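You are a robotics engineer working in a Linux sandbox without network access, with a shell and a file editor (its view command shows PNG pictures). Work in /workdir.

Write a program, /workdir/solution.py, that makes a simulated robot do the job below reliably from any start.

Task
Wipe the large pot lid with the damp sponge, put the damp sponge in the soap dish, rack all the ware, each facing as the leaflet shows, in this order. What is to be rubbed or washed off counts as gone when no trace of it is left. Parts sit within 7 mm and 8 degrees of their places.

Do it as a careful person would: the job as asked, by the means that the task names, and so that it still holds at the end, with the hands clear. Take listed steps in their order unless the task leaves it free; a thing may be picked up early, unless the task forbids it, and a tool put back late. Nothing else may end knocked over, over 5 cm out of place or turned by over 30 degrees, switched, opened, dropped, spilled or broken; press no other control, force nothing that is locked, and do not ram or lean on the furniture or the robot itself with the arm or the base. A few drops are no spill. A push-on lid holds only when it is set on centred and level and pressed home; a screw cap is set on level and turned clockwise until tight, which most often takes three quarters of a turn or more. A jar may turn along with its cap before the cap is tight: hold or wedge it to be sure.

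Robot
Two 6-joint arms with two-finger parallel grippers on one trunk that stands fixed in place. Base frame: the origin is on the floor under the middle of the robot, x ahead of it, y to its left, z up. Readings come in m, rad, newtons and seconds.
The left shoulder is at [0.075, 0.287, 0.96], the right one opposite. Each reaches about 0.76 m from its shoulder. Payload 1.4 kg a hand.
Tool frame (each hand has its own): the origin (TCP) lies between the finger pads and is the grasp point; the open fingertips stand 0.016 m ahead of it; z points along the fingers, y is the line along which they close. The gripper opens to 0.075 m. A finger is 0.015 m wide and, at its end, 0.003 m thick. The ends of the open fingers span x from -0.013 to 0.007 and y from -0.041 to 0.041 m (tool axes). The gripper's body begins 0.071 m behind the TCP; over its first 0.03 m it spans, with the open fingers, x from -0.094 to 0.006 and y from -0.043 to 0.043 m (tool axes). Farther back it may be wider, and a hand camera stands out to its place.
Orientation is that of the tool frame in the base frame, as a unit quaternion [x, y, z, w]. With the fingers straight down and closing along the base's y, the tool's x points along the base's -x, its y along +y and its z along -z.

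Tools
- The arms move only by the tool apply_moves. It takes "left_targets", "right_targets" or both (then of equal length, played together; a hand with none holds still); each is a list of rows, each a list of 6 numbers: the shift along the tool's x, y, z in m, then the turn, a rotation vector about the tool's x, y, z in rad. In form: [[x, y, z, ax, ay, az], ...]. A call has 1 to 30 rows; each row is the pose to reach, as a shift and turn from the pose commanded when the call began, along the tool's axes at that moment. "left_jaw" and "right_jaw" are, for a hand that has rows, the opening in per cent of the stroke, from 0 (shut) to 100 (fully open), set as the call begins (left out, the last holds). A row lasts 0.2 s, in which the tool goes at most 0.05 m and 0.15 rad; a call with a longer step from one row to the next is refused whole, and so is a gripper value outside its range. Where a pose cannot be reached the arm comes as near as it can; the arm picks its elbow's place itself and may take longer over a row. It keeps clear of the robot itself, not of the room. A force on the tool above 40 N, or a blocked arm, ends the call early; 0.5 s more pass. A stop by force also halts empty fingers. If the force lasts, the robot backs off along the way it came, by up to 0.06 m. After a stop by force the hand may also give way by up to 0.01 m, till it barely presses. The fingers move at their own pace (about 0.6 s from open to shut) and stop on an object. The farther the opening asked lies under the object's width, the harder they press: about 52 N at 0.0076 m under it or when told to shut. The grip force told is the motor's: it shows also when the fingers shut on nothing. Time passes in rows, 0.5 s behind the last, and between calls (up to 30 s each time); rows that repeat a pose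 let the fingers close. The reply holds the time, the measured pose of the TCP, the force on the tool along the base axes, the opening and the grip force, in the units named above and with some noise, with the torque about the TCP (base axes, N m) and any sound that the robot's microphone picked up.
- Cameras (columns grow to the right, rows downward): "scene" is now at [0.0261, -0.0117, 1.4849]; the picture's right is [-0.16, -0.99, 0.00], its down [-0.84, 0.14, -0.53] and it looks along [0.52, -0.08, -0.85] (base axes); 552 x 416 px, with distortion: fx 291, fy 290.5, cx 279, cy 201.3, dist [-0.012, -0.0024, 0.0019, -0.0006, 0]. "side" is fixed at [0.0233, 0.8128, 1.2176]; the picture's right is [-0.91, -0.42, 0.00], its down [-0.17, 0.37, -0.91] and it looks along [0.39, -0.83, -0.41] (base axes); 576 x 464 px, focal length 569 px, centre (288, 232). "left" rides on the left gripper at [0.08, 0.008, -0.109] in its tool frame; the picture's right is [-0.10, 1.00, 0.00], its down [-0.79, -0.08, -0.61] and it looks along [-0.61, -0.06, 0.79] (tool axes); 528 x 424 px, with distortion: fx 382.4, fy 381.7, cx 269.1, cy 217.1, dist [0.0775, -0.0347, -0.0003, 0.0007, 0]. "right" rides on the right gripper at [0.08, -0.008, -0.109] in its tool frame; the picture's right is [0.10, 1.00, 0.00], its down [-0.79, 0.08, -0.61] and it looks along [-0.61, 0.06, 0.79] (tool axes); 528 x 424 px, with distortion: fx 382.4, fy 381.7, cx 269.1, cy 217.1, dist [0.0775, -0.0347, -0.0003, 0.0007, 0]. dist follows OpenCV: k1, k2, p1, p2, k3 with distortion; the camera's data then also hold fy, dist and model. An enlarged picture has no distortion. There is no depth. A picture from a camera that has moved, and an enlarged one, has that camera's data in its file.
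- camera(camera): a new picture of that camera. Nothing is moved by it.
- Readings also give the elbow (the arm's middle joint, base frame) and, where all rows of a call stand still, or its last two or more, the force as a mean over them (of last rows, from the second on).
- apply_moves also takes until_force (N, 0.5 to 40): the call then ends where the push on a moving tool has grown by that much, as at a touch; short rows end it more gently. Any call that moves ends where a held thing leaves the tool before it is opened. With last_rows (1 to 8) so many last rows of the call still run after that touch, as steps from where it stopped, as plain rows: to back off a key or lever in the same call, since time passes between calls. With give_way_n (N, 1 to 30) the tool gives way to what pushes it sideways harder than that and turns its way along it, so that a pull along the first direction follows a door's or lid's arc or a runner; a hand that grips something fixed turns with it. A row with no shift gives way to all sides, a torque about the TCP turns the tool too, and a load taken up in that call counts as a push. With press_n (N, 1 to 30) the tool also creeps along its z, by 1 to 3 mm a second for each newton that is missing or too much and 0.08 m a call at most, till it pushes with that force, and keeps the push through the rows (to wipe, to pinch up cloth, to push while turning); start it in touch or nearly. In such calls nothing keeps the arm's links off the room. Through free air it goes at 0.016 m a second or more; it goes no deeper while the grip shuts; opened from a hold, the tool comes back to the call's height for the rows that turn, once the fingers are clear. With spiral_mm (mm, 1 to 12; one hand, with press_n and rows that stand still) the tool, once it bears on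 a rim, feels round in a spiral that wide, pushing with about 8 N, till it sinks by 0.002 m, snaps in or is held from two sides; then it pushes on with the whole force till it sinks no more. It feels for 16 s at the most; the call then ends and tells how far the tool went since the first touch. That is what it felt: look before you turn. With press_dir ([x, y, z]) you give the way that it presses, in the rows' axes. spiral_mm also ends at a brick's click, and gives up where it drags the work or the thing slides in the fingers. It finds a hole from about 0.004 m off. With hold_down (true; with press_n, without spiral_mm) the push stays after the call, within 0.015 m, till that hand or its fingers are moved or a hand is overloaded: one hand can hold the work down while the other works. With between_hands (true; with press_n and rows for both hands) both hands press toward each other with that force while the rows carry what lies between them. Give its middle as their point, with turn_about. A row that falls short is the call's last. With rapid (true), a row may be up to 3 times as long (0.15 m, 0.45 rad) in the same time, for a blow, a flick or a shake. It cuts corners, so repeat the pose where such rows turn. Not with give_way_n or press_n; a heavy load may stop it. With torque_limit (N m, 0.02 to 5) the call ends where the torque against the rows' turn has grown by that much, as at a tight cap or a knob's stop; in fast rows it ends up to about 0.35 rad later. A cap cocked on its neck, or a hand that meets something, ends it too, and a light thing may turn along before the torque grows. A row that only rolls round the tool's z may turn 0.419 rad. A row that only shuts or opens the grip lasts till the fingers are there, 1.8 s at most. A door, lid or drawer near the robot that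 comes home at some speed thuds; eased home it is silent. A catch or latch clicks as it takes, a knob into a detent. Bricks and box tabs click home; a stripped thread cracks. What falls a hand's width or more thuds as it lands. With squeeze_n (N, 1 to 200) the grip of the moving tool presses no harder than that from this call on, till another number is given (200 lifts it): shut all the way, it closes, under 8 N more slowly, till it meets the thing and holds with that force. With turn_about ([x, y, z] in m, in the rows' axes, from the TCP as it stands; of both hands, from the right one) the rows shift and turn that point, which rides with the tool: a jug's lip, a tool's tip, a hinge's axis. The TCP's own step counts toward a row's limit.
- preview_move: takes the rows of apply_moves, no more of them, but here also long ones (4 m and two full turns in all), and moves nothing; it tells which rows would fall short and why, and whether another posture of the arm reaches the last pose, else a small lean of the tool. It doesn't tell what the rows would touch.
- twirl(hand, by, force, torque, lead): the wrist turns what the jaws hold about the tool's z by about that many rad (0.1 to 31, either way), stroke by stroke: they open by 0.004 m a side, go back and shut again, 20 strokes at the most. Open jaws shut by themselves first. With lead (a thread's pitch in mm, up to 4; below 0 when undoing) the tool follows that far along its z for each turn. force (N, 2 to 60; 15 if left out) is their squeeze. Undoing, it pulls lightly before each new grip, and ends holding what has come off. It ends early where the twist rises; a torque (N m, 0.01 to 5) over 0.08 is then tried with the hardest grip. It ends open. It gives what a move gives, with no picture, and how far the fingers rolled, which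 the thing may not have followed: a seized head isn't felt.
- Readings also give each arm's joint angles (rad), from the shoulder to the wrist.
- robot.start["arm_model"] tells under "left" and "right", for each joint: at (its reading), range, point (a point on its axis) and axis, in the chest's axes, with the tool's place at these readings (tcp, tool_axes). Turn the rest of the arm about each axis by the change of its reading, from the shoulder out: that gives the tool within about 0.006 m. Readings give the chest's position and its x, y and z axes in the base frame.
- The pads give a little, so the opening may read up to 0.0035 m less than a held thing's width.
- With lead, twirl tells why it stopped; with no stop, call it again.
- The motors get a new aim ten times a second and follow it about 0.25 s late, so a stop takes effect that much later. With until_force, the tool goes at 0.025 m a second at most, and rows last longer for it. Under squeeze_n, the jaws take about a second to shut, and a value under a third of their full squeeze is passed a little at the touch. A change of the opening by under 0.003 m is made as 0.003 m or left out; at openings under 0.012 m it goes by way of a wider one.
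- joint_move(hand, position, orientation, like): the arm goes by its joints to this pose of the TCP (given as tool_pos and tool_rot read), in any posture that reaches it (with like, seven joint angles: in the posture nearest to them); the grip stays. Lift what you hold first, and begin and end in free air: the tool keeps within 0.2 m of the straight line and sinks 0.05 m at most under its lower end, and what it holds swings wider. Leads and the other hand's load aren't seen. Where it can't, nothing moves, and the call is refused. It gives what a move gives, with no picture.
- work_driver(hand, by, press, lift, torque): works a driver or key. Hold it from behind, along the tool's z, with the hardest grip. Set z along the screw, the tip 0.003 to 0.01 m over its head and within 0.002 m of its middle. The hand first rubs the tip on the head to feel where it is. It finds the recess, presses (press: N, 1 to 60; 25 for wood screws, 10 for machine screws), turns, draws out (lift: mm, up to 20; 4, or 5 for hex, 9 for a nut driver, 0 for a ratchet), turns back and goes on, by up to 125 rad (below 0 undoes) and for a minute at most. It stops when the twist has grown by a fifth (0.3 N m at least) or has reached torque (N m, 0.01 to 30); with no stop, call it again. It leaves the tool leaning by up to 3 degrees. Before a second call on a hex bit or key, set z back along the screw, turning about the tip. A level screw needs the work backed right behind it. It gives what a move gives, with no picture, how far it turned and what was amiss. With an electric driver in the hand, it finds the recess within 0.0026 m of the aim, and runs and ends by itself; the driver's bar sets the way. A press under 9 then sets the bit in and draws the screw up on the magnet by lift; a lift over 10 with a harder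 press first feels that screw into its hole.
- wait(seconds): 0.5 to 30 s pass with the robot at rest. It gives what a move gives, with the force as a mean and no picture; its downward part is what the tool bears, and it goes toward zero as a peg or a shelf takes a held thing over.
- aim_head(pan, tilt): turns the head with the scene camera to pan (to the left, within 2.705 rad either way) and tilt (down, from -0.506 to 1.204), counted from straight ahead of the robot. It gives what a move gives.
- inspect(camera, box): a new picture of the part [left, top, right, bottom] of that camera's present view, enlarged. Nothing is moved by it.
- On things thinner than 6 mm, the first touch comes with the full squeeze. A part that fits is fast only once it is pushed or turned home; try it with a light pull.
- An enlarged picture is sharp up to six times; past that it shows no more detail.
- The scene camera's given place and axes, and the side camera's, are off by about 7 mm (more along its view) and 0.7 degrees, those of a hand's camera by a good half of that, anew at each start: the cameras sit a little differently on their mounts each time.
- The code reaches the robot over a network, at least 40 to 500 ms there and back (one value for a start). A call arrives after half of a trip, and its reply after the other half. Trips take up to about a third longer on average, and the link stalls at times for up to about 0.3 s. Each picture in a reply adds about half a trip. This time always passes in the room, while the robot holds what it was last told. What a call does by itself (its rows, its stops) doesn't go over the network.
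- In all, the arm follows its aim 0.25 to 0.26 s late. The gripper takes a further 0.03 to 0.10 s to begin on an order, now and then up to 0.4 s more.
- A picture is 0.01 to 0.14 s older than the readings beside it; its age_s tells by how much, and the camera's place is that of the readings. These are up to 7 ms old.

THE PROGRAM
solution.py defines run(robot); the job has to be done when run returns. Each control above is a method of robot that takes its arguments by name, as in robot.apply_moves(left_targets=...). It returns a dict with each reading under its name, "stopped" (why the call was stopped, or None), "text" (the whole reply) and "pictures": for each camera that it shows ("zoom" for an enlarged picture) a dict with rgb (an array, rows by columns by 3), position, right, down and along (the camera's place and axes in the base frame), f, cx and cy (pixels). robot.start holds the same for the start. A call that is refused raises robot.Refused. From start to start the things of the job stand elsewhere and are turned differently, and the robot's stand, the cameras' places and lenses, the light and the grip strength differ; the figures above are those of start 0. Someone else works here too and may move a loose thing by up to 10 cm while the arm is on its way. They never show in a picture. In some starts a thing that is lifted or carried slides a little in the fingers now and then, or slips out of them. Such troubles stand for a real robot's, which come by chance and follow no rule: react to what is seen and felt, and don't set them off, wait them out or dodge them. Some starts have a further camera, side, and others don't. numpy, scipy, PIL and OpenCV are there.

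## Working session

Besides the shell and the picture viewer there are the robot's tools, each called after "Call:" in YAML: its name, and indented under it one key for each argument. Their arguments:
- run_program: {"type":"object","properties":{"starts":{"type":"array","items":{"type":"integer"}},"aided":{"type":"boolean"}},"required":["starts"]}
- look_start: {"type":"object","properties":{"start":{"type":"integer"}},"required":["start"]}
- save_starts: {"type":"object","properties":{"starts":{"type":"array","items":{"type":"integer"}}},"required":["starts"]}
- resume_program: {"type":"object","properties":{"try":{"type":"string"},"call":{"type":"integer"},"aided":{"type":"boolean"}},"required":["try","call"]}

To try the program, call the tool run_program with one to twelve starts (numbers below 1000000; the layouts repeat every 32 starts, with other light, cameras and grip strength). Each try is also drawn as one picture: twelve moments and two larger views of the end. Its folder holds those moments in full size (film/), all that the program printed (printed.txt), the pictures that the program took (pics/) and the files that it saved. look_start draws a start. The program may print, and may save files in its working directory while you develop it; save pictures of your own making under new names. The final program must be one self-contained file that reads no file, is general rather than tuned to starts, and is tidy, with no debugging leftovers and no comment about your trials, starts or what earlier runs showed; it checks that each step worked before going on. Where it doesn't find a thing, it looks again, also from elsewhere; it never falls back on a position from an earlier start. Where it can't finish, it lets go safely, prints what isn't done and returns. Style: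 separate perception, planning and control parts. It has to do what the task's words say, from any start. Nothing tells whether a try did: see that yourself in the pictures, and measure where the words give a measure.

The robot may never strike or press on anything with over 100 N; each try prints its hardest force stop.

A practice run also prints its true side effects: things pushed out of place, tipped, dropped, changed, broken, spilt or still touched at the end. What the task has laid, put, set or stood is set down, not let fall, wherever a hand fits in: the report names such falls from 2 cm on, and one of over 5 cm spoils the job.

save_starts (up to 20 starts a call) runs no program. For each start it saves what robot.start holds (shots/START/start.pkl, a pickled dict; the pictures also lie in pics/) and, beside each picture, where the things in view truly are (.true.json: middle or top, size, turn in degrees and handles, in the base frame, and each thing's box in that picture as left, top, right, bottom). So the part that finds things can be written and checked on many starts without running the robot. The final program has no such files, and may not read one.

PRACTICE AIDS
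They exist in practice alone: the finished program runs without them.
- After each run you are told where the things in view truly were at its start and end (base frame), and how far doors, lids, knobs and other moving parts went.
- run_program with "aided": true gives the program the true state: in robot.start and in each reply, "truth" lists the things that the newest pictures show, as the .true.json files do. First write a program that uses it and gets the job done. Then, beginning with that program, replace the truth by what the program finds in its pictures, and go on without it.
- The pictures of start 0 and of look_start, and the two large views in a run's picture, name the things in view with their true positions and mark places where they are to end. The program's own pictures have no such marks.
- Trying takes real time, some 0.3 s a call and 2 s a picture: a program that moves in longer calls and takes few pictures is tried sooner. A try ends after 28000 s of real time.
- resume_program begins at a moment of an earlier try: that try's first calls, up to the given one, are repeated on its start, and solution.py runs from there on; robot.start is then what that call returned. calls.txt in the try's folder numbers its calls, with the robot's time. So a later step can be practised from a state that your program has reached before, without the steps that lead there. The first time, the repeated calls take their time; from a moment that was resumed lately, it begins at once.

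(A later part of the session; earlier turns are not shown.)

```bash
cd /workdir && cat src/65_strategy.py src/70_control.py
```

```text
# ======================================================================================
# Planning: which hand moves what, and in which order
# ======================================================================================

GOOD = 1.2  # the merit from which a plan is taken without looking further


class Site:
    """What is where on the table, and how the arms stand to it."""

    def __init__(self, base, calibrations):
        self.base, self.calibrations = base, calibrations
        self.drainer, self.front, self.things, self.stain_seen, self.mishaps = None, None, [], False, []

    def loose(self, kind):
        return [thing for thing in self.things if thing.kind is kind and thing.seat is None]

    def the(self, kind):
        if not self.loose(kind):
            raise Trouble(f"the {kind.name} is not in sight")
        return self.loose(kind)[0]

    def obstacles(self, but=(), more=()):
        """The solids on the table, without some things and with others that are not there yet."""
        x = self.drainer[0, 3]
        return ([block((x + 0.17, 1.3), (-0.9, 0.35), (0.0, 0.3))] + [solid.moved(self.drainer) for solid in DRAINER_SOLIDS]
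                + [solid for thing in self.things + list(more) if thing not in but for solid in thing.solids])

    def planner(self, hand, but=(), more=()):
        if self.drainer is None:
            solids = [block((0.1, 1.2), (-1.0, 1.0), (-0.1, 0.1))]
        else:
            solids = [block((self.front - 0.02, 1.3), (-1.0, 1.0), (-0.1, -SKIM))] + self.obstacles(but, more)
        return Planner(self.calibrations[hand], robot_solids(self.base) + solids, self.mishaps)

    def free_spots(self, thing, step, but=(), more=()):
        """Poses on the table where a thing would stand clear, the nearest to it first."""
        (x, y, _), radius = self.drainer[:3, 3], thing.kind.radius
        spots = corners(np.arange(self.front + 0.75 * radius, x + 0.1, step), y + np.arange(-0.52, 0.53, step), (0.0,))
        rings = np.vstack([circle(radius, 0.006, 24), circle(radius / 2, 0.006, 8)])
        spots = spots[clearance(spots[:, None] + rings, self.obstacles((thing, *but), more)) > 0.013]
        return pose(None, spots[np.argsort(norm(spots - thing.at[:3, 3]))])


@dataclass
class Move:
    """A hand, its grasp on a thing, how the thing then hangs in it (both in the thing's frame), and where it goes."""
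    merit: float
    hand: str
    thing: Thing
    grasp: np.ndarray
    hold: np.ndarray
    seat: Seat = None


def both(first, second):
    """The merit of two steps, mostly that of the worse."""
    return 0.6 * np.minimum(first, second) + 0.2 * (first + second)


def best_of(moves):
    return max((move for move in moves if move and move.merit > -np.inf), key=lambda move: move.merit, default=None)


def seat_on_table(kind, at):
    return Seat(kind, at, 0.07 if kind is PLATE else 0.0, kind.round)


def prospects(site, thing, places, seat, more=()):
    """For each pose at which a thing might lie, the best move that takes it from there to a seat, or None."""
    handling, spins, found = HANDLING[thing.kind], spins_of(thing.kind), [None] * len(places)
    for hand in HANDS:
        planner = site.planner(hand, (thing,), more)
        for grasp, hold, cost in zip(handling.grasps, handling.holds, handling.costs):
            turns = spins[(planner.ease(places[:, None] @ spins @ grasp) > 0).any(0)]
            seating = ways_to_seat(planner, seat, turns @ hold)[0] if len(turns) else np.zeros(0)
            turns, seating = turns[seating > -np.inf], seating[seating > -np.inf]
            if len(turns):
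                scores = both(merits(planner, ways_to_take(places[:, None] @ turns @ grasp), handling.jaw), seating) - cost
                found = [best_of([old, Move(row.max(), hand, thing, turns[row.argmax()] @ grasp, turns[row.argmax()] @ hold, seat)])
                         for old, row in zip(found, scores)]
    return found


def direct_move(site, thing, seat):
    return prospects(site, thing, thing.at[None], seat)[0]


def plan_moves(site, things, seat):
    """The moves that bring one of these things to a seat: one, or two by way of a free spot; none if there is no way."""
    direct = best_of(direct_move(site, thing, seat) for thing in things)
    plans = [[direct]] if direct else []
    for thing in things:
        if plans and worth(plans[-1]) > GOOD:
            break
        places = site.free_spots(thing, 0.04)
        if not thing.kind.round:
            places = (places[:, None] @ spin(Z, degrees(0, 135, 45))).reshape(-1, 4, 4)
        ahead = [(move, at) for move, at in zip(prospects(site, thing, places, seat), places) if move]
        for second, at in sorted(ahead, key=lambda found: -found[0].merit)[:16:2]:
            first = direct_move(site, thing, seat_on_table(thing.kind, at))
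            if first:
                plans = sorted(plans + [[first, second]], key=worth)
                if first.merit > min(second.merit, 2.0):
                    break
    return max(plans, key=worth, default=[])


def worth(moves):
    return min(move.merit for move in moves) - 0.4 * (len(moves) - 1)


def access(site, seat, more=()):
    """How well any hand can get at a seat, from -2 (not at all) up to GOOD."""
    handling, best = HANDLING[seat.kind], -2.0
    for hand in HANDS:
        planner = site.planner(hand, more=more)
        for k in np.argsort(handling.costs):
            best = max(best, ways_to_seat(planner, seat, handling.holds[k:k + 1])[0][0] - handling.costs[k])
            if best > GOOD:
                return GOOD
    return best


def next_moves(site, seats):
    """The moves for the first of these seats that can be filled well, and without barring the way to another."""
    plans = []
    for seat in seats:
        moves = plan_moves(site, site.loose(seat.kind), seat)
        if moves:
            filled = [Thing(seat.kind, seat.at)]
            harms = [access(site, other) - after for other in seats if other is not seat
                     for after in [access(site, other, filled)] if after < GOOD]
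            if worth(moves) > GOOD and max(harms, default=0.0) < 0.25:
                return moves
            plans.append((worth(moves) - 3 * max(harms, default=0.0), moves))
    return max(plans, key=lambda plan: plan[0], default=(0.0, []))[1]


# ----- wiping

WIPE_ARC, WIPE_SWING, WIPE_SLOPE = np.radians(20), np.radians(23), np.radians(14)


@dataclass
class WipePlan:
    """Where the lid is to lie, with x toward the wiping hand; how that holds the sponge, and the other the knob."""
    merit: float
    wiper: str
    holder: str
    at: np.ndarray
    hold: np.ndarray
    knob_grasp: np.ndarray

    def stroke(self, angles, height):
        return shift(0.0, 0.0, height) @ self.at @ sponge_on_dome(angles, WIPE_SLOPE) @ self.hold

    def aside(self, distance):
        """Where the wiping hand waits."""
        return self.stroke(0.0, 0.06) @ shift(0.0, 0.0, -distance)

    def on_knob(self, angles):
        return self.at @ spin(Z, angles) @ self.knob_grasp


def wipe_plan(site, wiper, holder, hold, places, costs):
    """The best plan to wipe the lid at one of these poses with this hold on the sponge, or None."""
    moved = site.loose(LARGE_LID) + site.loose(SPONGE)
    wiping, holding = site.planner(wiper, moved), site.planner(holder, moved)
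    grasps, swings = spin(Z, degrees(150, 210, 15)) @ BY_KNOB.grasps[1], np.array([-WIPE_SWING, 0.0, WIPE_SWING])
    local = WipePlan(0.0, wiper, holder, np.eye(4), hold, grasps[:, None])
    strokes = np.concatenate([local.stroke(np.array([-WIPE_ARC, 0.0, WIPE_ARC]), 0.0), [local.aside(0.04)]])
    ways = places[:, None, None] @ np.concatenate([ways_to_take(grasps)[:, :-1], local.on_knob(swings)], 1)
    near = (wiping.ease(places[:, None] @ strokes).min(-1) > 0) & (holding.ease(ways).min(-1).max(-1) > 0)
    held = merits(holding, ways[near], BY_KNOB.jaw) - [0.3, 0.1, 0.0, 0.1, 0.3]
    scores = both(merits(wiping, places[near, None] @ strokes, 0.04), held.max(-1, initial=-np.inf)) - costs[near]
    for k in np.argsort(-scores)[:np.isfinite(scores).sum()]:
        plan = WipePlan(scores[k], wiper, holder, places[near][k], hold, grasps[held[k].argmax()])
        other = [solid for q in holding.calibration.joints(plan.on_knob(swings))[0] for solid in arm_solids(holding.calibration, q, 0.046)]
        if Planner(wiping.calibration, other).room(plan.at @ strokes, hand_points(0.04)).min() > 0.018:
            return plan
    return None


def covers(at, sponge):
    """Whether the large lid, laid at this pose, would come too near the sponge."""
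    return clearance(carried(at, np.vstack([circle(r, 0.006) for r in (0.04, LARGE_LID.radius)])), sponge.solids) < 0.01


def plan_wipe(site):
    """Where and how to wipe; it costs merit if the lid has to be moved for it, or the sponge."""
    lid, sponge = site.the(LARGE_LID), site.the(SPONGE)
    spots = np.concatenate([[shift(*lid.at[:2, 3], 0.0)], site.free_spots(lid, 0.02, (sponge,))])
    costs, headings = 0.3 * (np.arange(len(spots)) > 0) + 0.6 * covers(spots, sponge), spin(Z, degrees(0, 345, 15))
    places, costs = (spots[:, None] @ headings).reshape(-1, 4, 4), np.repeat(costs, len(headings))
    holds = HANDLING[SPONGE].grasps[[5, 6, 4]]
    plan = best_of(wipe_plan(site, wiper, holder, hold, places, costs + 0.4 * k)
                   for wiper, holder in (HANDS, HANDS[::-1]) for k, hold in enumerate(holds))
    if plan is None:
        raise Trouble("there is no room for both hands at the lid")
    return plan


def move_aside(site, sponge, plan):
    """A move that takes the sponge out of the lid's way, to where it can be taken again."""
    lid, moves = Thing(LARGE_LID, plan.at), []
    for spot in site.free_spots(sponge, 0.03, more=(lid,))[:24]:
        for at in spot @ spin(Z, degrees(0, 135, 45)):
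            onward = prospects(site, sponge, at[None], seat_on_dome(lid, heading(plan.at)), (lid,))[0]
            move = onward and direct_move(site, sponge, seat_on_table(SPONGE, at))
            if move:
                moves.append(replace(move, merit=both(move.merit, onward.merit)))
        if moves and best_of(moves).merit > 2.0:
            break
    return best_of(moves)


def grip_for_wiping(site, sponge, plan):
    """The move by which the wiping hand takes the sponge, where it lies, in its hold for wiping; or None."""
    grasps = spins_of(SPONGE) @ plan.hold
    scores = merits(site.planner(plan.wiper, (sponge,)), ways_to_take(sponge.at @ grasps), STROKE)
    return best_of(Move(score, plan.wiper, sponge, grasp, grasp) for score, grasp in zip(scores, grasps))


# ======================================================================================
# Control: one arm
# ======================================================================================

class Arm:
    """One arm's readings and moves.  Poses are true poses of the tool in the world."""

    FRICTION = np.array([0.0005, 0.004, 0.0, 0.01, 0.007, 0.008])  # how far each joint trails its command

    def __init__(self, robot, hand, base):
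        self.robot, self.hand = robot, hand
        self.note(robot.start)
        mount = inverse(forward(hand, self.q)) @ View(robot.start["pictures"][hand]).told
        self.calibration = Calibration(hand, base, mount)
        self.aim, self.command, self.lead, self.trim = self.q, self.q, np.zeros(6), np.zeros(6)
        self.jaw, self.adrift = STROKE, False
        self.held, self.in_hand = None, None  # a thing, and its pose in the tool frame

    def note(self, reply):
        self.q = np.array(reply[f"{self.hand}_joint angles"])[JOINTS]
        self.opening, self.force = reply[f"{self.hand}_opening"], np.array(reply[f"{self.hand}_wrist_force"])
        self.stopped, self.fell_short = reply.get("stopped"), "out of reach" in reply.get("text", "")

    @property
    def at(self):
        return self.calibration.tool(self.q)

    @property
    def miss(self):
        return norm(gap(forward(self.hand, self.aim), forward(self.hand, self.q))[:3])

    def play(self, qs, jaw=None, **options):
        """Run through joint readings, a row for each, with the joints' friction made up for."""
        self.jaw = self.jaw if jaw is None else float(np.clip(jaw, 0.0, STROKE))
        commands = [self.command]
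        for q in qs:
            self.lead = np.clip(self.lead + 3 * (q - self.aim), -self.FRICTION, self.FRICTION)
            self.aim = q
            commands.append(q + self.lead + self.trim)
        for first in range(0, len(qs), 30):
            tools = forward(self.hand, commands[first:first + 31])
            relative = inverse(tools[0]) @ tools[1:]
            rows = np.c_[relative[:, :3, 3], rotvec(relative[:, :3, :3])].tolist()
            self.note(self.robot.apply_moves(**{f"{self.hand}_targets": rows, f"{self.hand}_jaw": 100 * self.jaw / STROKE}, **options))
            self.command, self.adrift = commands[first + len(rows)], self.adrift or self.fell_short
            if self.stopped:
                way = np.vstack([np.linspace(a, b, 30) for a, b in zip(commands[first:first + 30], commands[first + 1:])])
                self.command = way[norm(forward(self.hand, way)[:, :3, 3] - forward(self.hand, self.q)[:3, 3]).argmin()]
                self.aim, self.adrift = self.command - self.lead - self.trim, True
                return False
        return True

    def anchor(self):
        """After a stop the commanded pose is known only roughly; in free air, set it afresh."""
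        if self.adrift:
            T = forward(self.hand, self.q)
            try:
                self.note(self.robot.joint_move(hand=self.hand, position=T[:3, 3].tolist(), like=np.insert(self.q, 2, 0.0).tolist(),
                                                orientation=Rotation.from_matrix(T[:3, :3]).as_quat().tolist()))
            except self.robot.Refused:
                return
            self.aim = self.command = backward(self.hand, T)[0]
            self.lead, self.trim, self.adrift = np.zeros(6), np.zeros(6), False

    def settle(self, tolerance=0.001, tries=4):
        """Correct the command until the tool is at its aim."""
        for _ in range(tries):
            miss = gap(forward(self.hand, self.aim), forward(self.hand, self.q))
            if norm(miss[:3]) < tolerance and norm(miss[3:]) < 10 * tolerance:
                return
            short = np.clip(self.aim - self.q, -0.05, 0.05)
            self.trim = self.trim + 0.7 * short
            self.lead = np.clip(self.lead + [0.0, 0.5, 0.0, 1.0, 1.0, 1.0] * short, -self.FRICTION, self.FRICTION)
            self.play([self.aim])

    def follow(self, poses, speed=0.06, jaw=None, **options):
        """Move on straight lines through poses, at about this speed (m/s); tells whether it got there."""
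        last, qs = self.calibration.tool(self.aim), []
        for T in poses:
            step = gap(T, last)
            count = int(np.ceil(max(norm(step[:3]), 0.2 * norm(step[3:]), 1e-4) / (0.2 * speed)))
            qs += list(self.calibration.joints(between(last, T, count))[0])
            last = T
        return self.play(subdivided(self.hand, [self.aim] + qs, 0.035, 0.11), jaw, **options)

    def feel(self, T, force=8.0):
        """Move to a pose unless something is in the way; gives the distance that is left."""
        left = norm(gap(T, self.at)[:3])
        for _ in range(3):
            before, arrived = left, self.follow([T], 0.025, until_force=force)
            left = norm(gap(T, self.at)[:3])
            if arrived or left < 0.005 or left > before - 0.004:
                break
        return left

    def travel(self, way, jaw=None):
        """Go along a planned way, slowly at both ends."""
        qs = subdivided(self.hand, np.vstack([self.aim, way[1:]]), 0.033, 0.11)
        ends = np.vstack([self.aim, qs])
        rows = np.vstack([(ends[0] + ends[1]) / 2, qs[:-1], (ends[-2] + ends[-1]) / 2, qs[-1], qs[-1]])
        if not self.play(rows, jaw) or self.miss > 0.035:
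            raise Trouble(f"the {self.hand} arm was stopped on its way")

    def grip(self, opening, squeeze=None):
        self.play([self.aim], opening, **({} if squeeze is None else {"squeeze_n": squeeze}))

    def look(self):
        """A picture from the hand's camera, with the hand masked out."""
        view = View(self.robot.camera(camera=self.hand)["pictures"][self.hand])
        view.hide(hand_parts(self.opening), self.calibration.mount(), 4 if self.calibration.mount_fit else 12)
        view.at = self.at @ self.calibration.mount()
        return view
```

```bash
cd /workdir && cat src/80_workplace.py src/85_steps.py
```

```text
# ======================================================================================
# Control: moving among the things, and keeping track of them
# ======================================================================================

TABLE_HEIGHT = 0.742
PARKED = {"left": tool_pose((0.2, 0.55, 0.24), 1.0), "right": tool_pose((0.17, -0.58, 0.24), -1.1)}


class Workplace:
    """Keeps the site up to date and brings the arms to poses in it."""

    def __init__(self, robot):
        base = shift(0.0, 0.0, -TABLE_HEIGHT)
        self.robot, self.scene, self.lost = robot, None, []
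        self.arms = {hand: Arm(robot, hand, base) for hand in HANDS}
        self.site = Site(base, {hand: arm.calibration for hand, arm in self.arms.items()})

    # ----- moves

    def planner(self, hand):
        """A planner that also knows the other arm as it stands, and what that holds."""
        other = self.arms[HANDS[1 - HANDS.index(hand)]]
        planner = self.site.planner(hand, [arm.held for arm in self.arms.values()],
                                    [Thing(other.held.kind, other.at @ other.in_hand)] if other.held else [])
        planner.solids += arm_solids(other.calibration, other.q, other.opening)
        return planner

    def go(self, hand, T, jaw=None):
        """Travel to a tool pose, clear of everything."""
        arm, planner = self.arms[hand], self.planner(hand)
        body = hand_points(arm.opening if arm.held else max(arm.opening, jaw or 0.0))
        if arm.held:
            body = np.vstack([body] + [carried(arm.in_hand, solid.hull()) for solid in arm.held.kind.solids])
        arm.anchor()
        if planner.ease(T) < -0.1 or planner.room(T, body) < -0.004:
            raise Trouble(f"the {hand} hand cannot get there")
        arm.travel(planner.route(arm.aim, arm.calibration.joints(T)[0], body), jaw)

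    def park(self, *hands):
        for hand in hands or sorted(HANDS, key=lambda hand: -self.arms[hand].at[2, 3]):
            if not self.arms[hand].held and norm(gap(self.arms[hand].at, PARKED[hand])[:3]) > 0.05:
                self.go(hand, PARKED[hand])

    # ----- the scene camera

    def enlarged(self, box):
        view = View(self.robot.inspect(camera="scene", box=box)["pictures"]["zoom"])
        view.at = self.scene.at @ inverse(self.scene.told) @ view.told
        return view

    def overhead(self, area):
        """A sharp view of an area, joined from enlarged pictures of the scene camera."""
        return overhead_view([self.enlarged(box) for box in zoom_boxes(self.scene, area, 4)], area)

    def around(self, point):
        """An enlarged picture of the scene camera about a point, with the arms masked out."""
        view = self.enlarged(zoom_boxes(self.scene, point + circle(0.07), 4)[0])
        for arm in self.arms.values():
            view.hide([solid.hull() for solid in arm_solids(arm.calibration, arm.q, arm.opening)])
        return view

    def find_drainer(self):
        """Fix the world frame on the drainer."""
        self.scene = View(self.robot.camera(camera="scene")["pictures"]["scene"])
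        site, found = self.site, locate_drainer(self.scene)
        if found is None:
            raise Trouble("the drainer is not in sight")
        level = shift(0.0, 0.0, -found[2, 3])
        self.scene.at = level @ self.scene.told
        view = self.overhead(carried(level @ found, corners((-0.16, 0.16), (-0.24, 0.24), (0.0, 0.07))))
        upright = shift(*found[:2, 3], 0.0) @ spin(Z, heading(found))
        fit = fit_pose([view], drainer_edges, inverse(level @ found) @ view.at, inverse(upright) @ view.at,
                       (0.02, 0.015), (6, 4, 3, 2, 2, 2), True)
        found = inverse(level) @ view.at @ inverse(fit.at)
        site.drainer, site.base = shift(*found[:2, 3], 0.0) @ spin(Z, heading(found)), shift(0.0, 0.0, -found[2, 3])
        self.scene.at = site.drainer @ inverse(found) @ self.scene.told
        site.front = table_front(self.scene, site.drainer)
        for arm in self.arms.values():
            arm.calibration.base = site.base

    def search(self, view):
        """Add the missing things that a picture shows; the large lid's x is turned to its stain."""
        site = self.site
        for thing in site.things:
            view.hide(thing.parts if thing.seat else [], margin=1)
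        for thing in find_things(view, site.drainer, site.things):
            site.things.append(thing)
            if thing.kind is LARGE_LID:
                stain = find_stain(view, thing)
                thing.at, site.stain_seen = thing.at @ spin(Z, stain or 0.0), stain is not None

    def look_around(self):
        """Search the table from above with the hands' cameras until nothing is missing."""
        for hand in HANDS:
            for x, y in ((0.05, 0.42), (-0.2, 0.45), (-0.24, 0.15)):
                planner = self.planner(hand)
                tools = viewpoints(planner, [self.site.drainer[:3, 3] + [x, -SIDE[hand] * y, 0.0]], 0.045)
                if len(tools) and missing_from(self.site.things):
                    self.go(hand, loftiest(planner, tools), STROKE)
                    view = self.arms[hand].look()
                    self.search(view)
                    TRACE("survey", view, True)
            self.park(hand)

    def survey(self, just_racked=None):
        """Find anew all that is not in the drainer, and see whether the thing just racked is in its seat."""
        self.park()
        site = self.site
        view = self.overhead(site.drainer[:3, 3] + corners((-0.42, 0.26), (-0.7, 0.7), (0.0, 0.09)))
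        doubtful = just_racked if just_racked and not is_seated(view, just_racked.seat) else None
        site.things = [thing for thing in site.things if thing.seat and thing is not doubtful]
        self.search(view)
        TRACE("survey", view, not doubtful)
        if all(arm.calibration.mount_fit for arm in self.arms.values()):
            if missing_from(site.things) not in ([], self.lost):
                self.look_around()
            if doubtful and doubtful.kind in missing_from(site.things):
                site.things.append(replace(doubtful, askew=True))
            self.lost = missing_from(site.things)

    # ----- the hands' cameras

    def sight(self, hand, view, search):
        """Improve an arm's calibration by a picture that shows the drainer."""
        arm, expected = self.arms[hand], inverse(self.site.drainer) @ view.at
        fit = sight_drainer(view, expected, search and len(arm.calibration.sightings) < 2) or search and sight_drainer(view, expected, True)
        if fit:
            arm.calibration.add(arm.q, fit, self.site.drainer)
        return fit

    def calibrate(self, hand):
        arm, views, visited = self.arms[hand], [], []
        while len(arm.calibration.sightings) < 7 or not arm.calibration.mount_fit:
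            if len(views) > 16:
                raise Trouble(f"the {hand} camera does not make out the drainer")
            self.go(hand, looking_pose(self.planner(hand), self.site.drainer, visited), STROKE)
            visited.append(arm.q)
            views.append(arm.look())
            self.sight(hand, views[-1], True)
            if len(views) > 3 and not arm.calibration.mount_fit:
                arm.calibration.mount_fit = sight_fingers(views, arm.opening, arm.calibration.nominal_mount)
                arm.calibration.solve()
        self.park(hand)


# ======================================================================================
# Control: taking things and putting them down
# ======================================================================================

class Handler(Workplace):
    """Takes things and sets them down, and checks each of these steps."""

    def look_closely(self, hand, thing, reach):
        """Update a lying thing's pose from the hand's camera, unless too little of it shows."""
        view = self.arms[hand].look()
        carried_ = {arm.held: Thing(arm.held.kind, arm.at @ arm.in_hand) for arm in self.arms.values() if arm.held}
        for other in (carried_.get(other, other) for other in self.site.things if other is not thing):
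            if view.project(other.at[:3, 3])[1] < view.project(thing.at[:3, 3])[1]:
                view.hide(other.parts)
        if view.shows(thing.parts) > 0.1:
            at = sight_lying(view, thing, reach)
            if at is None:
                raise Trouble(f"the {thing.kind.name} is not where it was")
            thing.at = at

    def check_grip(self, hand):
        arm = self.arms[hand]
        least, most = HANDLING[arm.held.kind].widths
        if not least < arm.opening < most:
            name, arm.held = arm.held.kind.name, None
            raise Trouble(f"the {name} is not in the fingers")

    def shut_on(self, move):
        """Shut the fingers gently, then firmly; tells whether they have a good bite of the thing."""
        arm, handling = self.arms[move.hand], HANDLING[move.thing.kind]
        arm.settle()
        arm.grip(0.0, min(handling.squeeze, 15.0))
        TRACE("shut", arm, move.thing)
        if not max(handling.bite, handling.widths[0]) < arm.opening < handling.widths[1]:
            arm.grip(handling.jaw)
            return False
        arm.held, arm.in_hand = move.thing, inverse(move.hold)
        if move.thing.kind is not PLATE and handling.squeeze > 15.0:
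            arm.grip(0.0, handling.squeeze)
        return True

    def grasp(self, move):
        """Close in on a thing, looking at it twice on the way, and shut the fingers on it; failing that, a little deeper."""
        hand, thing, arm = move.hand, move.thing, self.arms[move.hand]
        self.go(hand, ways_to_take(thing.at @ move.grasp)[0], HANDLING[thing.kind].jaw)
        self.look_closely(hand, thing, 0.014)
        for deeper in (0.0, 0.002, 0.004):
            arm.follow(ways_to_take(thing.at @ move.grasp)[2 if deeper else 1:3], 0.1)
            arm.settle(0.0015)
            self.look_closely(hand, thing, 0.014 if deeper else 0.008)
            arm.follow([thing.at @ move.grasp @ shift(0.0, 0.0, -0.025)])
            if arm.feel(thing.at @ move.grasp @ shift(0.0, 0.0, deeper)) > 0.008:
                break
            if self.shut_on(move):
                return
        raise Trouble(f"the fingers do not get round the {thing.kind.name}")

    def take(self, move):
        arm, thing = self.arms[move.hand], move.thing
        self.site.mishaps.append(thing.at @ move.grasp)
        self.grasp(move)
        self.site.mishaps.pop()
        arm.follow([ways_to_take(thing.at @ move.grasp)[-1]], 0.05)
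        arm.grip(0.0, HANDLING[thing.kind].squeeze)
        TRACE("lifted", arm, thing)
        self.check_grip(move.hand)

    def way_to(self, hand, seat):
        (merit,), (way,) = ways_to_seat(self.planner(hand), seat, inverse(self.arms[hand].in_hand)[None])
        if merit == -np.inf:
            raise Trouble(f"there is no way to the place of the {seat.kind.name}")
        return way

    def take_aim(self, hand, seat, way):
        """The way to a seat, corrected by a look at the held thing and at what is to bear it."""
        arm, was_in_hand, moved = self.arms[hand], self.arms[hand].in_hand, np.eye(4)
        view = arm.look()
        if seat.kind is not SPONGE:
            views = [view, self.around((arm.at @ arm.in_hand)[:3, 3])]
            seen = sight_held([view.seen_from(arm.at) for view in views], seat.kind, arm.in_hand)
            arm.in_hand = arm.in_hand if seen is None else seen
        if seat.host:
            was = seat.host.at
            self.look_closely(hand, seat.host, 0.02)
            moved = seat.host.at @ inverse(was)
            seat.at = moved @ seat.at
        if seat.racked:
            for thing in self.site.things:
                view.hide(Thing(thing.kind, arm.at @ arm.in_hand).parts if thing is arm.held else thing.parts, margin=6)
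            fit = self.sight(hand, view, False)
            TRACE("sighted", arm, view, fit)
        return moved @ way @ was_in_hand @ inverse(arm.in_hand)

    def lower(self, hand, seat, way):
        """Go down a way by feel; tells whether the held thing got to its end."""
        arm = self.arms[hand]
        arm.follow(way[:2])
        arm.settle()
        if arm.held.kind is PLATE:
            arm.grip(0.0, 25.0)
        for T in way[2:-1]:
            left = arm.feel(T, 10.0)
            TRACE("in", arm, arm.held, left)
            self.check_grip(hand)
            if left > (0.025 if seat.kind is PLATE and not seat.racked else 0.012):
                return False
        return True

    def put(self, hand, seat):
        arm, thing = self.arms[hand], self.arms[hand].held
        for _ in range(4):
            way = self.way_to(hand, seat)
            self.go(hand, way[0])
            self.check_grip(hand)
            TRACE("hover", arm, thing)
            way = self.take_aim(hand, seat, way)
            planner = self.planner(hand)
            if planner.ease(way).min() < -0.1 or planner.room(way, hand_points(arm.opening)).min() < -0.002:
                continue
            if self.lower(hand, seat, way):
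                thing.at, thing.seat = (seat.rest, seat) if seat.racked else (way[-2] @ arm.in_hand, None)
                if thing.kind is PLATE and not seat.racked:
                    thing.at = seat.at
                return self.let_go(hand, way[-1])
            self.site.mishaps.append(way[-2])
            arm.follow([shift(0.0, 0.0, way[0][2, 3] - arm.at[2, 3]) @ arm.at], 0.04)
        raise Trouble(f"the {thing.kind.name} does not go into its place")

    def let_go(self, hand, withdrawn):
        arm, thing = self.arms[hand], self.arms[hand].held
        arm.grip(HANDLING[thing.kind].release)
        arm.held = None
        arm.follow([withdrawn], 0.05)
        TRACE("out", arm, thing)

    def carry(self, move):
        if move is None:
            raise Trouble("a thing cannot be brought to its place")
        TRACE("move", move)
        self.park(*(hand for hand in HANDS if hand != move.hand))
        self.take(move)
        self.put(move.hand, move.seat)

    def set_down(self, hand):
        """Get rid of a held thing: on the nearest free spot, or else on whatever lies under it."""
        arm, thing = self.arms[hand], self.arms[hand].held
        thing.at = arm.at @ arm.in_hand
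        planner, hold = self.planner(hand), inverse(arm.in_hand)[None]
        seats = (Seat(thing.kind, spot @ spin(Z, turn), seat_on_table(thing.kind, spot).ridge)
                 for spot in self.site.free_spots(thing, 0.03) for turn in ([0.0] if thing.kind.round else degrees(0, 150, 30)))
        try:
            self.put(hand, next(seat for seat in seats if ways_to_seat(planner, seat, hold)[0][0] > 0.5))
        except (Trouble, StopIteration):
            if arm.held:
                lowest = min(part[:, 2].min() for part in Thing(thing.kind, arm.at @ arm.in_hand).parts)
                arm.follow([shift(0.0, 0.0, -lowest) @ arm.at], 0.025, until_force=8.0)
                self.let_go(hand, arm.at @ shift(0.0, 0.0, -0.05))

    def free_hands(self):
        """After trouble: empty both hands and get them clear of the things."""
        for hand in sorted(HANDS, key=lambda hand: not (self.arms[hand].held and self.arms[hand].held.kind is SPONGE)):
            arm = self.arms[hand]
            if arm.held and not HANDLING[arm.held.kind].widths[0] < arm.opening:
                arm.held = None
            if not arm.held:
                arm.grip(max(arm.jaw, arm.opening + 0.012))
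            if arm.at[2, 3] < 0.2:
                back = arm.at if arm.held else arm.at @ shift(0.0, 0.0, -0.03)
                arm.follow([back, shift(0.0, 0.0, 0.04) @ back], 0.05)
            if arm.held:
                self.set_down(hand)
            self.park(hand)
```

```bash
cd /workdir && cat src/90_job.py; cat dev/debug.py dev/rackonly.py dev/full.py dev/off.py dev/dry.py dev/edit.py m.sh
```

```text
# ======================================================================================
# The job
# ======================================================================================

class Wiping:
    """One hand holds the large lid by its knob and turns it, the other rubs it with the sponge."""

    def __init__(self, handler, plan):
        self.handler, self.plan, self.swing = handler, plan, 0.0
        self.wiper, self.holder = handler.arms[plan.wiper], handler.arms[plan.holder]
        self.lid, self.sponge = handler.site.the(LARGE_LID), handler.site.the(SPONGE)
        plan.at = shift(*self.lid.at[:2, 3], 0.0) @ spin(Z, heading(plan.at))

    def knob_move(self):
        grasp = spin(Z, heading(self.plan.at) + self.swing - heading(self.lid.at)) @ self.plan.knob_grasp
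        return Move(0.0, self.plan.holder, self.lid, grasp, grasp)

    def take_up(self):
        """Take the sponge, by way of a rest on the lid if it cannot be taken in the right hold where it lies; then the knob."""
        handler, site, plan = self.handler, self.handler.site, self.plan
        move = grip_for_wiping(site, self.sponge, plan)
        if move is None or move.merit < GOOD:
            for step in plan_moves(site, [self.sponge], seat_on_dome(self.lid, heading(plan.at)))[:1] or [None]:
                handler.carry(step)
            handler.park(plan.holder)
            move = grip_for_wiping(site, self.sponge, plan)
        if move is None:
            raise Trouble("the sponge is not yet where the wiping hand can take it")
        handler.take(move)
        self.wiper.in_hand = inverse(plan.hold)
        handler.go(plan.wiper, plan.aside(0.12))
        handler.grasp(self.knob_move())

    def swing_to(self, angle):
        self.holder.follow(self.plan.on_knob(np.linspace(self.swing, angle, 5)[1:]), 0.1)
        self.holder.settle(0.002)
        self.swing = angle

    def turn_lid(self, facing):
        """Turn the lid, stroke by stroke, until this angle of it faces the wiping hand."""
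        left = np.angle(np.exp(1j * (heading(self.plan.at) - facing - heading(self.lid.at))))
        while abs(left) > 0.04:
            stroke = np.clip(self.swing + left, -WIPE_SWING, WIPE_SWING) - self.swing
            if abs(stroke) > 0.04:
                self.swing_to(self.swing + stroke)
                left, self.lid.at = left - stroke, self.plan.at @ spin(Z, heading(self.lid.at) + stroke - heading(self.plan.at))
            else:
                self.holder.grip(BY_KNOB.release)
                self.holder.held = None
                self.swing_to(-self.swing)
                self.handler.look_closely(self.plan.holder, self.lid, 0.008)
                self.holder.follow([self.lid.at @ self.knob_move().grasp])
                if not self.handler.shut_on(self.knob_move()):
                    raise Trouble("the knob is not in the fingers")
        self.handler.check_grip(self.plan.holder)

    def rub(self, depth):
        plan = self.plan
        self.wiper.follow([plan.stroke(0.0, 0.025), plan.stroke(0.0, 0.004)], 0.15)
        there_and_back = WIPE_ARC * np.array([0.0] + 2 * [0.5, 1.0, 0.5, 0.0, -0.5, -1.0, -0.5, 0.0])
        rubbed = self.wiper.follow(plan.stroke(there_and_back, -depth), 0.11)
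        TRACE("rubbed", self.wiper, self.sponge)
        self.wiper.follow([plan.stroke(0.0, 0.025)], 0.15)
        self.handler.check_grip(plan.wiper)
        if not rubbed:
            raise Trouble("the sponge was stopped on the lid")

    def clean(self):
        """Rub along the stain and beyond its ends; while any of it shows, all round the lid."""
        along, around = [(degrees(-45, 45, 45), 0.008), (degrees(-66, 66, 44), 0.011)], [(degrees(-160, 160, 40), 0.011)]
        for rounds in [along] * self.handler.site.stain_seen + [around]:
            for facings, depth in rounds:
                now = np.angle(np.exp(1j * (heading(self.plan.at) - heading(self.lid.at))))
                for facing in facings if now < 0 else facings[::-1]:
                    self.turn_lid(facing)
                    self.rub(depth)
                self.wiper.follow([self.plan.aside(0.08)], 0.15)
                TRACE("seen", is_clean(self.holder.look(), self.lid))
            if is_clean(self.holder.look(), self.lid):
                return
        raise Trouble("the stain does not come off")

    def finish(self):
        self.handler.let_go(self.plan.holder, self.holder.at @ shift(0.0, 0.0, -0.06))
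        self.handler.park(self.plan.holder)


class Job(Handler):
    def __init__(self, robot):
        super().__init__(robot)
        self.wiped, self.seats = False, []

    def recover(self):
        """Empty the hands, get them clear and look again."""
        for _ in range(3):
            try:
                self.free_hands()
                return self.site.drainer is None or self.survey()
            except (Trouble, self.robot.Refused) as trouble:
                print(f"More trouble: {trouble}.")
                TRACE("trouble", trouble)
        raise Trouble("the hands do not get clear")

    def attempt(self, step, tries):
        """Do a step; after trouble, recover and start it anew."""
        for _ in range(tries):
            try:
                step()
                return True
            except (Trouble, self.robot.Refused) as trouble:
                print(f"Trouble: {trouble}.")
                TRACE("trouble", trouble)
                self.recover()
        return False

    def get_ready(self):
        self.park()
        self.find_drainer()
        self.seats = seats_in(self.site.drainer)
        self.survey()
        for hand in HANDS:
            self.calibrate(hand)
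        if missing_from(self.site.things):
            self.survey()

    def wipe_lid(self):
        site, plan = self.site, plan_wipe(self.site)
        lid, sponge = site.the(LARGE_LID), site.the(SPONGE)
        TRACE("wipe", plan)
        if covers(plan.at, sponge):
            self.carry(move_aside(site, sponge, plan))
        if norm(gap(plan.at, lid.at)[:2]) > 0.001:
            self.carry(direct_move(site, lid, seat_on_table(LARGE_LID, plan.at)))
            self.survey()
            if norm(gap(plan.at, site.the(LARGE_LID).at)[:2]) > 0.015:
                raise Trouble("the large lid is not where it was put")
        wiping = Wiping(self, plan)
        wiping.take_up()
        wiping.clean()
        self.wiped = True
        wiping.finish()
        seat = seat_in_dish(site.the(DISH))
        if ways_to_seat(self.planner(plan.wiper), seat, plan.hold[None])[0][0] < GOOD:
            seat = seat_on_dome(wiping.lid, heading(plan.at))
        self.put(plan.wiper, seat)
        if seat.host.kind is DISH:
            self.survey()

    def sponge_is_in_dish(self):
        return any(lies_in(sponge, dish) for sponge in self.site.loose(SPONGE) for dish in self.site.loose(DISH))

    def put_sponge_away(self):
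        for _ in range(3):
            if self.sponge_is_in_dish():
                return
            moves = plan_moves(self.site, [self.site.the(SPONGE)], seat_in_dish(self.site.the(DISH)))
            self.carry(moves[0] if moves else None)
            self.survey()
        raise Trouble("the sponge is not in the soap dish")

    def open_seats(self):
        return [seat for seat in self.seats if all(thing.seat is not seat for thing in self.site.things)]

    def rack_one(self, move):
        self.carry(move)
        self.survey(move.thing if move.seat.racked else None)

    def rack_ware(self):
        tries = dict.fromkeys(self.seats, 0)
        while moves := next_moves(self.site, [seat for seat in self.open_seats() if tries[seat] < 5]):
            tries[moves[-1].seat] += 1
            self.attempt(lambda: self.rack_one(moves[0]), 1)
            TRACE("checkpoint", moves[0])

    def left_undone(self):
        return (["wiping the large lid"] * (not self.wiped) + ["putting the sponge in the soap dish"] * (not self.sponge_is_in_dish())
                + [f"racking a {seat.kind.name}" for seat in self.open_seats()] + ["racking the ware"] * (not self.seats)
                + [f"seating a {thing.kind.name} properly" for thing in self.site.things if thing.askew])

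    def do(self):
        if (self.attempt(self.get_ready, 3) and self.attempt(lambda: self.wiped or self.wipe_lid(), 5)
                and self.attempt(self.put_sponge_away, 4)):
            self.rack_ware()


def run(robot):
    job = Job(robot)
    try:
        job.do()
    except Trouble as trouble:
        print(f"Giving up: {trouble}.")
    undone = job.left_undone()
    print(f"Not done: {'; '.join(undone)}." if undone else "The job is done.")


import pickle, os, sys, time, traceback, types
np.set_printoptions(precision=1, suppress=True, linewidth=200)
LOG = open('log.txt', 'a'); W = [None]; T0 = time.time(); NPIC = [0]; VERBOSE = [False]
def log(*a):
    print(' '.join(str(x) for x in a)[:400], file=LOG, flush=True)
class Spy:
    def __init__(s, robot, n=0):
        s.r, s.n, s.start, s.Refused, s.t = robot, n, robot.start, robot.Refused, 0
    def __getattr__(s, k):
        if k.startswith('__'): raise AttributeError(k)
        f = getattr(s.r, k)
        def g(**kw):
            s.n += 1
            try: r = f(**kw)
            except s.Refused as e: log('  call', s.n, k, 'REFUSED', e); raise
            s.last = r; s.t = r.get('t', s.t)
            extra = [l[:90] for l in r['text'].split('\n') if not l.startswith(('t:', 'left_', 'right_', 'chest', 'head', 'left joints allow', 'right joints allow'))]
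            if k not in ('camera', 'inspect') and (r.get('stopped') or extra): log('  call', s.n, k, 't', s.t, r.get('stopped'), extra)
            return r
        return g
def save(w, name):
    r = w.robot; w.robot = None
    for a in w.arms.values(): a.robot = None
    pickle.dump((r.n, w), open(name + '.pkl', 'wb')); log('SAVED', name, 'call', r.n, 't', r.t, 'wall %.0f' % (time.time() - T0))
    w.robot = r
    for a in w.arms.values(): a.robot = r
def resume(robot, path):
    n, w = pickle.load(open('/workdir/runs/' + path + '.pkl', 'rb'))
    w.robot = Spy(robot, n); W[0] = w
    for a in w.arms.values(): a.robot = w.robot
    return w
_m = types.ModuleType('solx'); sys.modules['solx'] = _m
for _k, _v in list(globals().items()):
    if isinstance(_v, type) and _v.__module__ == __name__: _v.__module__ = 'solx'; setattr(_m, _k, _v)
def _kind(name): return next(k for k in KINDS if k.name == name)
_kind.__module__ = 'solx'; _m._kind = _kind
Kind.__reduce__ = lambda s: (_kind, (s.name,))
Kind.__repr__ = lambda s: s.name
def picture(im, name):
    NPIC[0] += 1; cv2.imwrite('d%03d_%s.jpg' % (NPIC[0], name.replace(' ', '')), im, [1, 92]); return 'd%03d' % NPIC[0]
def drawn(view, models, colours=None):
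    im = view.rgb[:, :, ::-1].copy()
    for k, (edges, at) in enumerate(models):
        at = inverse(at) @ view.at; _, p, n = edges(view, at)
        for u in view.project(p[::2], at)[0]: cv2.circle(im, (int(u[0] * 16), int(u[1] * 16)), 10, colours[k] if colours else (0, 0, 255), -1, cv2.LINE_AA, 4)
    return im
def draw(view, things, name): return picture(drawn(view, [(thing_edges(t.kind), t.at) for t in things]), name)
def packed(v): return dict(jpg=cv2.imencode('.jpg', v.rgb, [1, 95])[1], hidden=cv2.imencode('.png', v.hidden)[1], focal=v.focal, centre=v.centre, at=v.at)
def unpacked(d):
    v = View.__new__(View); v.rgb = cv2.imdecode(d['jpg'], 1); v.hidden = cv2.imdecode(d['hidden'], 0); v.focal, v.centre, v.at = d['focal'], d['centre'], d['at']
    v.height, v.width = v.hidden.shape; v.told = v.at; v.smooth = cv2.GaussianBlur(v.rgb.astype(np.float32), (0, 0), 0.7); return v
def snap(w, p, name, size=0.13, cams=('side', 'scene')):
    ims = []
    for c in cams:
        if c == 'side' and not getattr(w, 'side', 0): continue
        if c in HANDS: ims.append(w.robot.camera(camera=c)['pictures'][c]['rgb']); continue
        v = w.scene if c == 'scene' else w.side
        u, z = v.project(np.array(p)); h = size * v.focal[0] / z
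        b = [max(0, u[0] - h), max(0, u[1] - .8 * h), min(v.width, u[0] + h), min(v.height, u[1] + .8 * h)]
        ims.append(w.robot.inspect(camera=c, box=[int(x) for x in b])['pictures']['zoom']['rgb'])
    picture(np.hstack([cv2.resize(i[:, :, ::-1], (500, 400), interpolation=cv2.INTER_AREA) for i in ims]), name)
def lean_of(g): return round(float(np.degrees(angle_between(g[:3, 2], -Z))))
def TRACE(what, *a):
    w = W[0]; now = 't %.0f c%d w%.0f p%.0f' % (w.robot.t, w.robot.n, time.time() - T0, time.process_time())
    if what == 'fit':
        vs, edges, guess, at, score = a; kind = next(c.cell_contents for c in edges.__closure__ if isinstance(c.cell_contents, Kind)); why = sys._getframe(2).f_code.co_name[-4:]
        ims = [drawn(v, [(edges, guess), (edges, at)], [(255, 128, 0), (0, 0, 255)]) for v in vs]
        if why == 'ated': u = np.clip(vs[0].project(guess[:3, 3])[0].astype(int) - 150, 0, None); ims = [ims[0][u[1]:u[1] + 300, u[0]:u[0] + 300]]
        name = picture(np.hstack([i[:416] for i in ims]), why + kind.name)
        if why != 'ated': pickle.dump(dict(views=[packed(v) for v in vs], kind=kind.name, guess=guess, at=at, score=score), open('%s_%s%s.pkl' % (name, why, kind.name.replace(' ', '')), 'wb'))
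        log('   fit', why, kind.name, '%.2f' % score, gap(at, guess) * 1000, name)
    elif what == 'survey':
        v, seated = a; things = w.site.things
        log('survey', 'seated' if seated else 'NOT SEATED', len(things), 'MISSING' * (len(things) < 14), draw(v, things, 'survey'), now)
        old = getattr(w, 'was', [])
        for t in things:
            if not t.seat and not any(k is t.kind and norm(p - t.at[:3, 3]) < 0.006 for k, p in old): log('   at', t.kind.name, t.at[:3, 3] * 1000, round(np.degrees(heading(t.at))))
        w.was = [(t.kind, t.at[:3, 3].copy()) for t in things]
    elif what == 'clean': log('  clean?', len(a[1]), np.percentile(a[1], (20, 50, 80)) * 100 if len(a[1]) else '', picture(a[0].rgb[:, :, ::-1], 'clean'), now)
    elif what == 'move': m = a[0]; log('MOVE', m.hand, m.thing.kind.name, m.thing.at[:3, 3] * 1000, 'to', m.seat.at[:3, 3] * 1000, 'merit %.2f' % m.merit, 'lean', lean_of(m.grasp), now)
    elif what == 'wipe': p = a[0]; log('WIPE', p.wiper, '%.2f' % p.merit, p.at[:3, 3] * 1000, round(np.degrees(heading(p.at))), 'lean', lean_of(p.hold), now); save(w, 'c%d' % w.robot.n)
    elif what == 'trouble': log('TROUBLE', a[0], now, '>'.join(f.name for f in traceback.extract_tb(a[0].__traceback__)[1:])); picture(np.hstack([cv2.resize(w.robot.camera(camera=c)['pictures'][c]['rgb'][:, :, ::-1], (530, 420)) for c in ('left', 'scene', 'right')]), 'trouble')
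    elif what == 'seen': pass
    elif what == 'checkpoint': save(w, 'c%d' % w.robot.n)
    elif what == 'sighted':
        arm, v, fit = a; log('   sighted', *(('%.2f' % fit.share, fit.count, gap(w.site.drainer @ fit.at, v.at) * 1000) if fit else ()))
    else:
        arm, t = a[:2]; log('  ' + what, t.kind.name, 'open %.1f' % (arm.opening * 1000), 'F', arm.force, 'miss', gap(arm.at, arm.calibration.tool(arm.aim)) * 1000, ['%.1f' % (1000 * x) for x in a[2:]], now)
        if what == 'in' and a[2] > 0.012 or VERBOSE[0] and what in ('in', 'out'): snap(w, arm.at[:3, 3], what, 0.14, ('side', 'scene', arm.hand))
def begin(robot):
    w = W[0] = Job(Spy(robot)); w.side = 0
    if 'side' in robot.start['pictures']: w.side = View(robot.start['pictures']['side']); w.side.at = w.site.base @ w.side.told
    return w
def guarded(w, f):
    try: f()
    except Exception: log('CRASH'); [log(l) for l in traceback.format_exc().split('\n')]; print(traceback.format_exc()[-600:])
    if w.site.drainer is not None: snap(w, w.site.drainer[:3, 3] + [0, 0, 0.05], 'end', 0.27)
    undone = w.left_undone(); log('END', undone, 't', w.robot.t, 'wall %.0f' % (time.time() - T0)); print('undone:', undone)
def run(robot):
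    w = begin(robot); w.wiped = True; guarded(w, w.do)
def run(robot):
    w = begin(robot); guarded(w, w.do)
from sol import *
import pickle,time,json,sys,types
import sol as _s
np.set_printoptions(precision=2,suppress=True,linewidth=200)
L=pickle.load(open('/workdir/dev/layouts.pkl','rb'));K={k.name:k for k in KINDS}
ST=pickle.load(open('/workdir/shots/0/start.pkl','rb'));FR=pickle.load(open('/workdir/dev/fronts.pkl','rb'))
Kind.__repr__=lambda s:s.name
class R: start=ST
def world(s):
    w=Job(R);t=w.site;t.drainer=L[s][0];t.front=FR[s];t.things=[Thing(K[n],at) for n,at in L[s][1]];w.seats=seats_in(t.drainer)
    for h,a in w.arms.items(): a.q=a.aim=a.calibration.joints(PARKED[h])[0]
    return w
_m=types.ModuleType('solx');sys.modules['solx']=_m
_m.__dict__.update({k:v for k,v in _s.__dict__.items() if isinstance(v,type)});_m._kind=lambda n:K[n]
def load(p): return pickle.load(open('/workdir/runs/'+p+'.pkl','rb'))[1]
def pic(run,name):
    p=json.load(open(f'/workdir/runs/{run}/pics/{name}.json'));p['rgb']=cv2.imread(f'/workdir/runs/{run}/pics/{name}.png')[:,:,::-1];return View(p)
def dots(im,v,P,c,k=1,r=1):
    for u in v.project(P)[0]: cv2.circle(im,(int((u[0]+.5)*k*16-8),int((u[1]+.5)*k*16-8)),int(16*r),c,-1,cv2.LINE_AA,4)
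def lean_of(g): return round(float(np.degrees(angle_between(g[:3,2],-Z))))
import glob,os
def names(run,cam):
    return sorted((int(os.path.basename(f).split('_')[0]),os.path.basename(f)[:-5]) for f in glob.glob(f'/workdir/runs/{run}/pics/*_{cam}.json'))
def handpic(w,run,name):
    h=name.split('_')[1];v=pic(run,name);c=w.arms[h].calibration
    q=backward(h,v.told@inverse(c.nominal_mount))[0];v.at=c.tool(q)@c.mount();v.q=q;return v
def surveys(run):
    "groups of consecutive scene zooms"
    ns=[n for n in names(run,'zoom')];gs=[]
    for k,n in ns:
        if gs and gs[-1][-1][0]==k-1: gs[-1].append((k,n))
        else: gs.append([(k,n)])
    return [[n for _,n in g] for g in gs if len(g)>8]
def mosaic(w,run,group,area=None):
    vs=[pic(run,n) for n in group]
    for v in vs: v.at=w.scene.at@inverse(w.scene.told)@v.told
    if area is None: area=w.site.drainer[:3,3]+corners((-0.4,0.26),(-0.7,0.7),(0.0,0.09))
    return overhead_view(vs,area)
# dry run of the planning for whole layouts
from off import *
def ap(m,o):
    if m is None: o.append('NONE');raise Trouble('none')
    o.append('%s%s:%s%.1f'%(m.thing.kind.name.replace('large ','L').replace('small ','S')[:4],'' if m.seat.racked else '>',m.hand[0],m.merit))
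    m.thing.at=m.seat.at;m.thing.seat=m.seat if m.seat.racked else None
mode=sys.argv[1]
for s in [int(x) for x in sys.argv[2:]] or range(32):
    w=world(s);site=w.site;o=[];t0=time.time()
    lid,sp,dish=site.the(LARGE_LID),site.the(SPONGE),site.the(DISH)
    try:
        plan=plan_wipe(site);o.append('W%.1f@%d,%d/%d/%d'%(plan.merit,*(100*plan.at[:2,3]),np.degrees(heading(plan.at)),lean_of(plan.hold)))
        if covers(plan.at,sp): ap(move_aside(site,sp,plan),o)
        if norm(gap(plan.at,lid.at)[:2])>0.001: ap(direct_move(site,lid,seat_on_table(LARGE_LID,plan.at)),o)
        m=grip_for_wiping(site,sp,plan)
        if m is None or m.merit<GOOD:
            for x in plan_moves(site,[sp],seat_on_dome(lid,heading(plan.at))) or [None]: ap(x,o)
            m=grip_for_wiping(site,sp,plan)
        o.append('grip%.1f'%(m.merit if m else -9))
        d=ways_to_seat(site.planner(plan.wiper,(sp,)),seat_in_dish(dish),plan.hold[None])[0][0]
        if d<GOOD:
            sp.at=seat_on_dome(lid,heading(plan.at)).at;o.append('rest')
            for x in plan_moves(site,[sp],seat_in_dish(dish)) or [None]: ap(x,o)
        else: o.append('dish%.1f'%d)
    except Trouble as e: o.append('!!'+str(e))
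    sp.at=seat_in_dish(dish).at;o.append('(%.0fs)'%(time.time()-t0))
    if mode=='all':
        for _ in range(30):
            moves=next_moves(site,w.open_seats())
            if not moves: break
            ap(moves[0],o)
        o.append('LEFT %s'%[x.kind.name for x in w.open_seats()] if w.open_seats() else 'ok')
    print(s,' '.join(o),'%.0fs'%(time.time()-t0),flush=True)
import re,glob
def sub(old,new,count=1):
    hits=[f for f in sorted(glob.glob('/workdir/src/*.py')) if old in open(f).read()]
    assert len(hits)==1,(len(hits),old[:70])
    s=open(hits[0]).read(); assert s.count(old)==count,(s.count(old),old[:70]); open(hits[0],'w').write(s.replace(old,new))
def redef(name,new):
    "replace a whole top-level function or a method"
    for f in sorted(glob.glob('/workdir/src/*.py')):
        s=open(f).read(); m=re.search(r'^( *)def '+name+r'\(.*?(?=\n\n+(?! {0,99}\n)(?!\1 )|\Z)',s,re.S|re.M)
        if m:
            tail=m.group(0)[len(m.group(0).rstrip('\n')):]
            open(f,'w').write(s[:m.start()]+new.strip('\n')+tail+s[m.end():]); return
    raise KeyError(name)
#!/bin/bash
# m.sh rundir pattern cols [w h]
python3 - "$@" <<'P'
import sys,glob,cv2,numpy as np
d,pat,cols=sys.argv[1],sys.argv[2],int(sys.argv[3])
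fs=sorted(set(f for p in pat.split(',') for f in glob.glob(f'/workdir/runs/{d}/{p}') if not f.endswith('pkl')))
ims=[cv2.imread(f) for f in fs]
W=int(sys.argv[4]) if len(sys.argv)>4 else ims[0].shape[1];H=int(W*ims[0].shape[0]/ims[0].shape[1])
ims=[cv2.resize(i,(W,H),interpolation=cv2.INTER_AREA) for i in ims]
for i,f in zip(ims,fs): cv2.putText(i,f.split('/')[-1][:-4],(4,14),0,0.5,(0,0,255),1,cv2.LINE_AA)
while len(ims)%cols: ims.append(ims[0]*0)
cv2.imwrite('/workdir/pics/m.png',np.vstack([np.hstack(ims[i:i+cols]) for i in range(0,len(ims),cols)]));print(len(fs))
P
```

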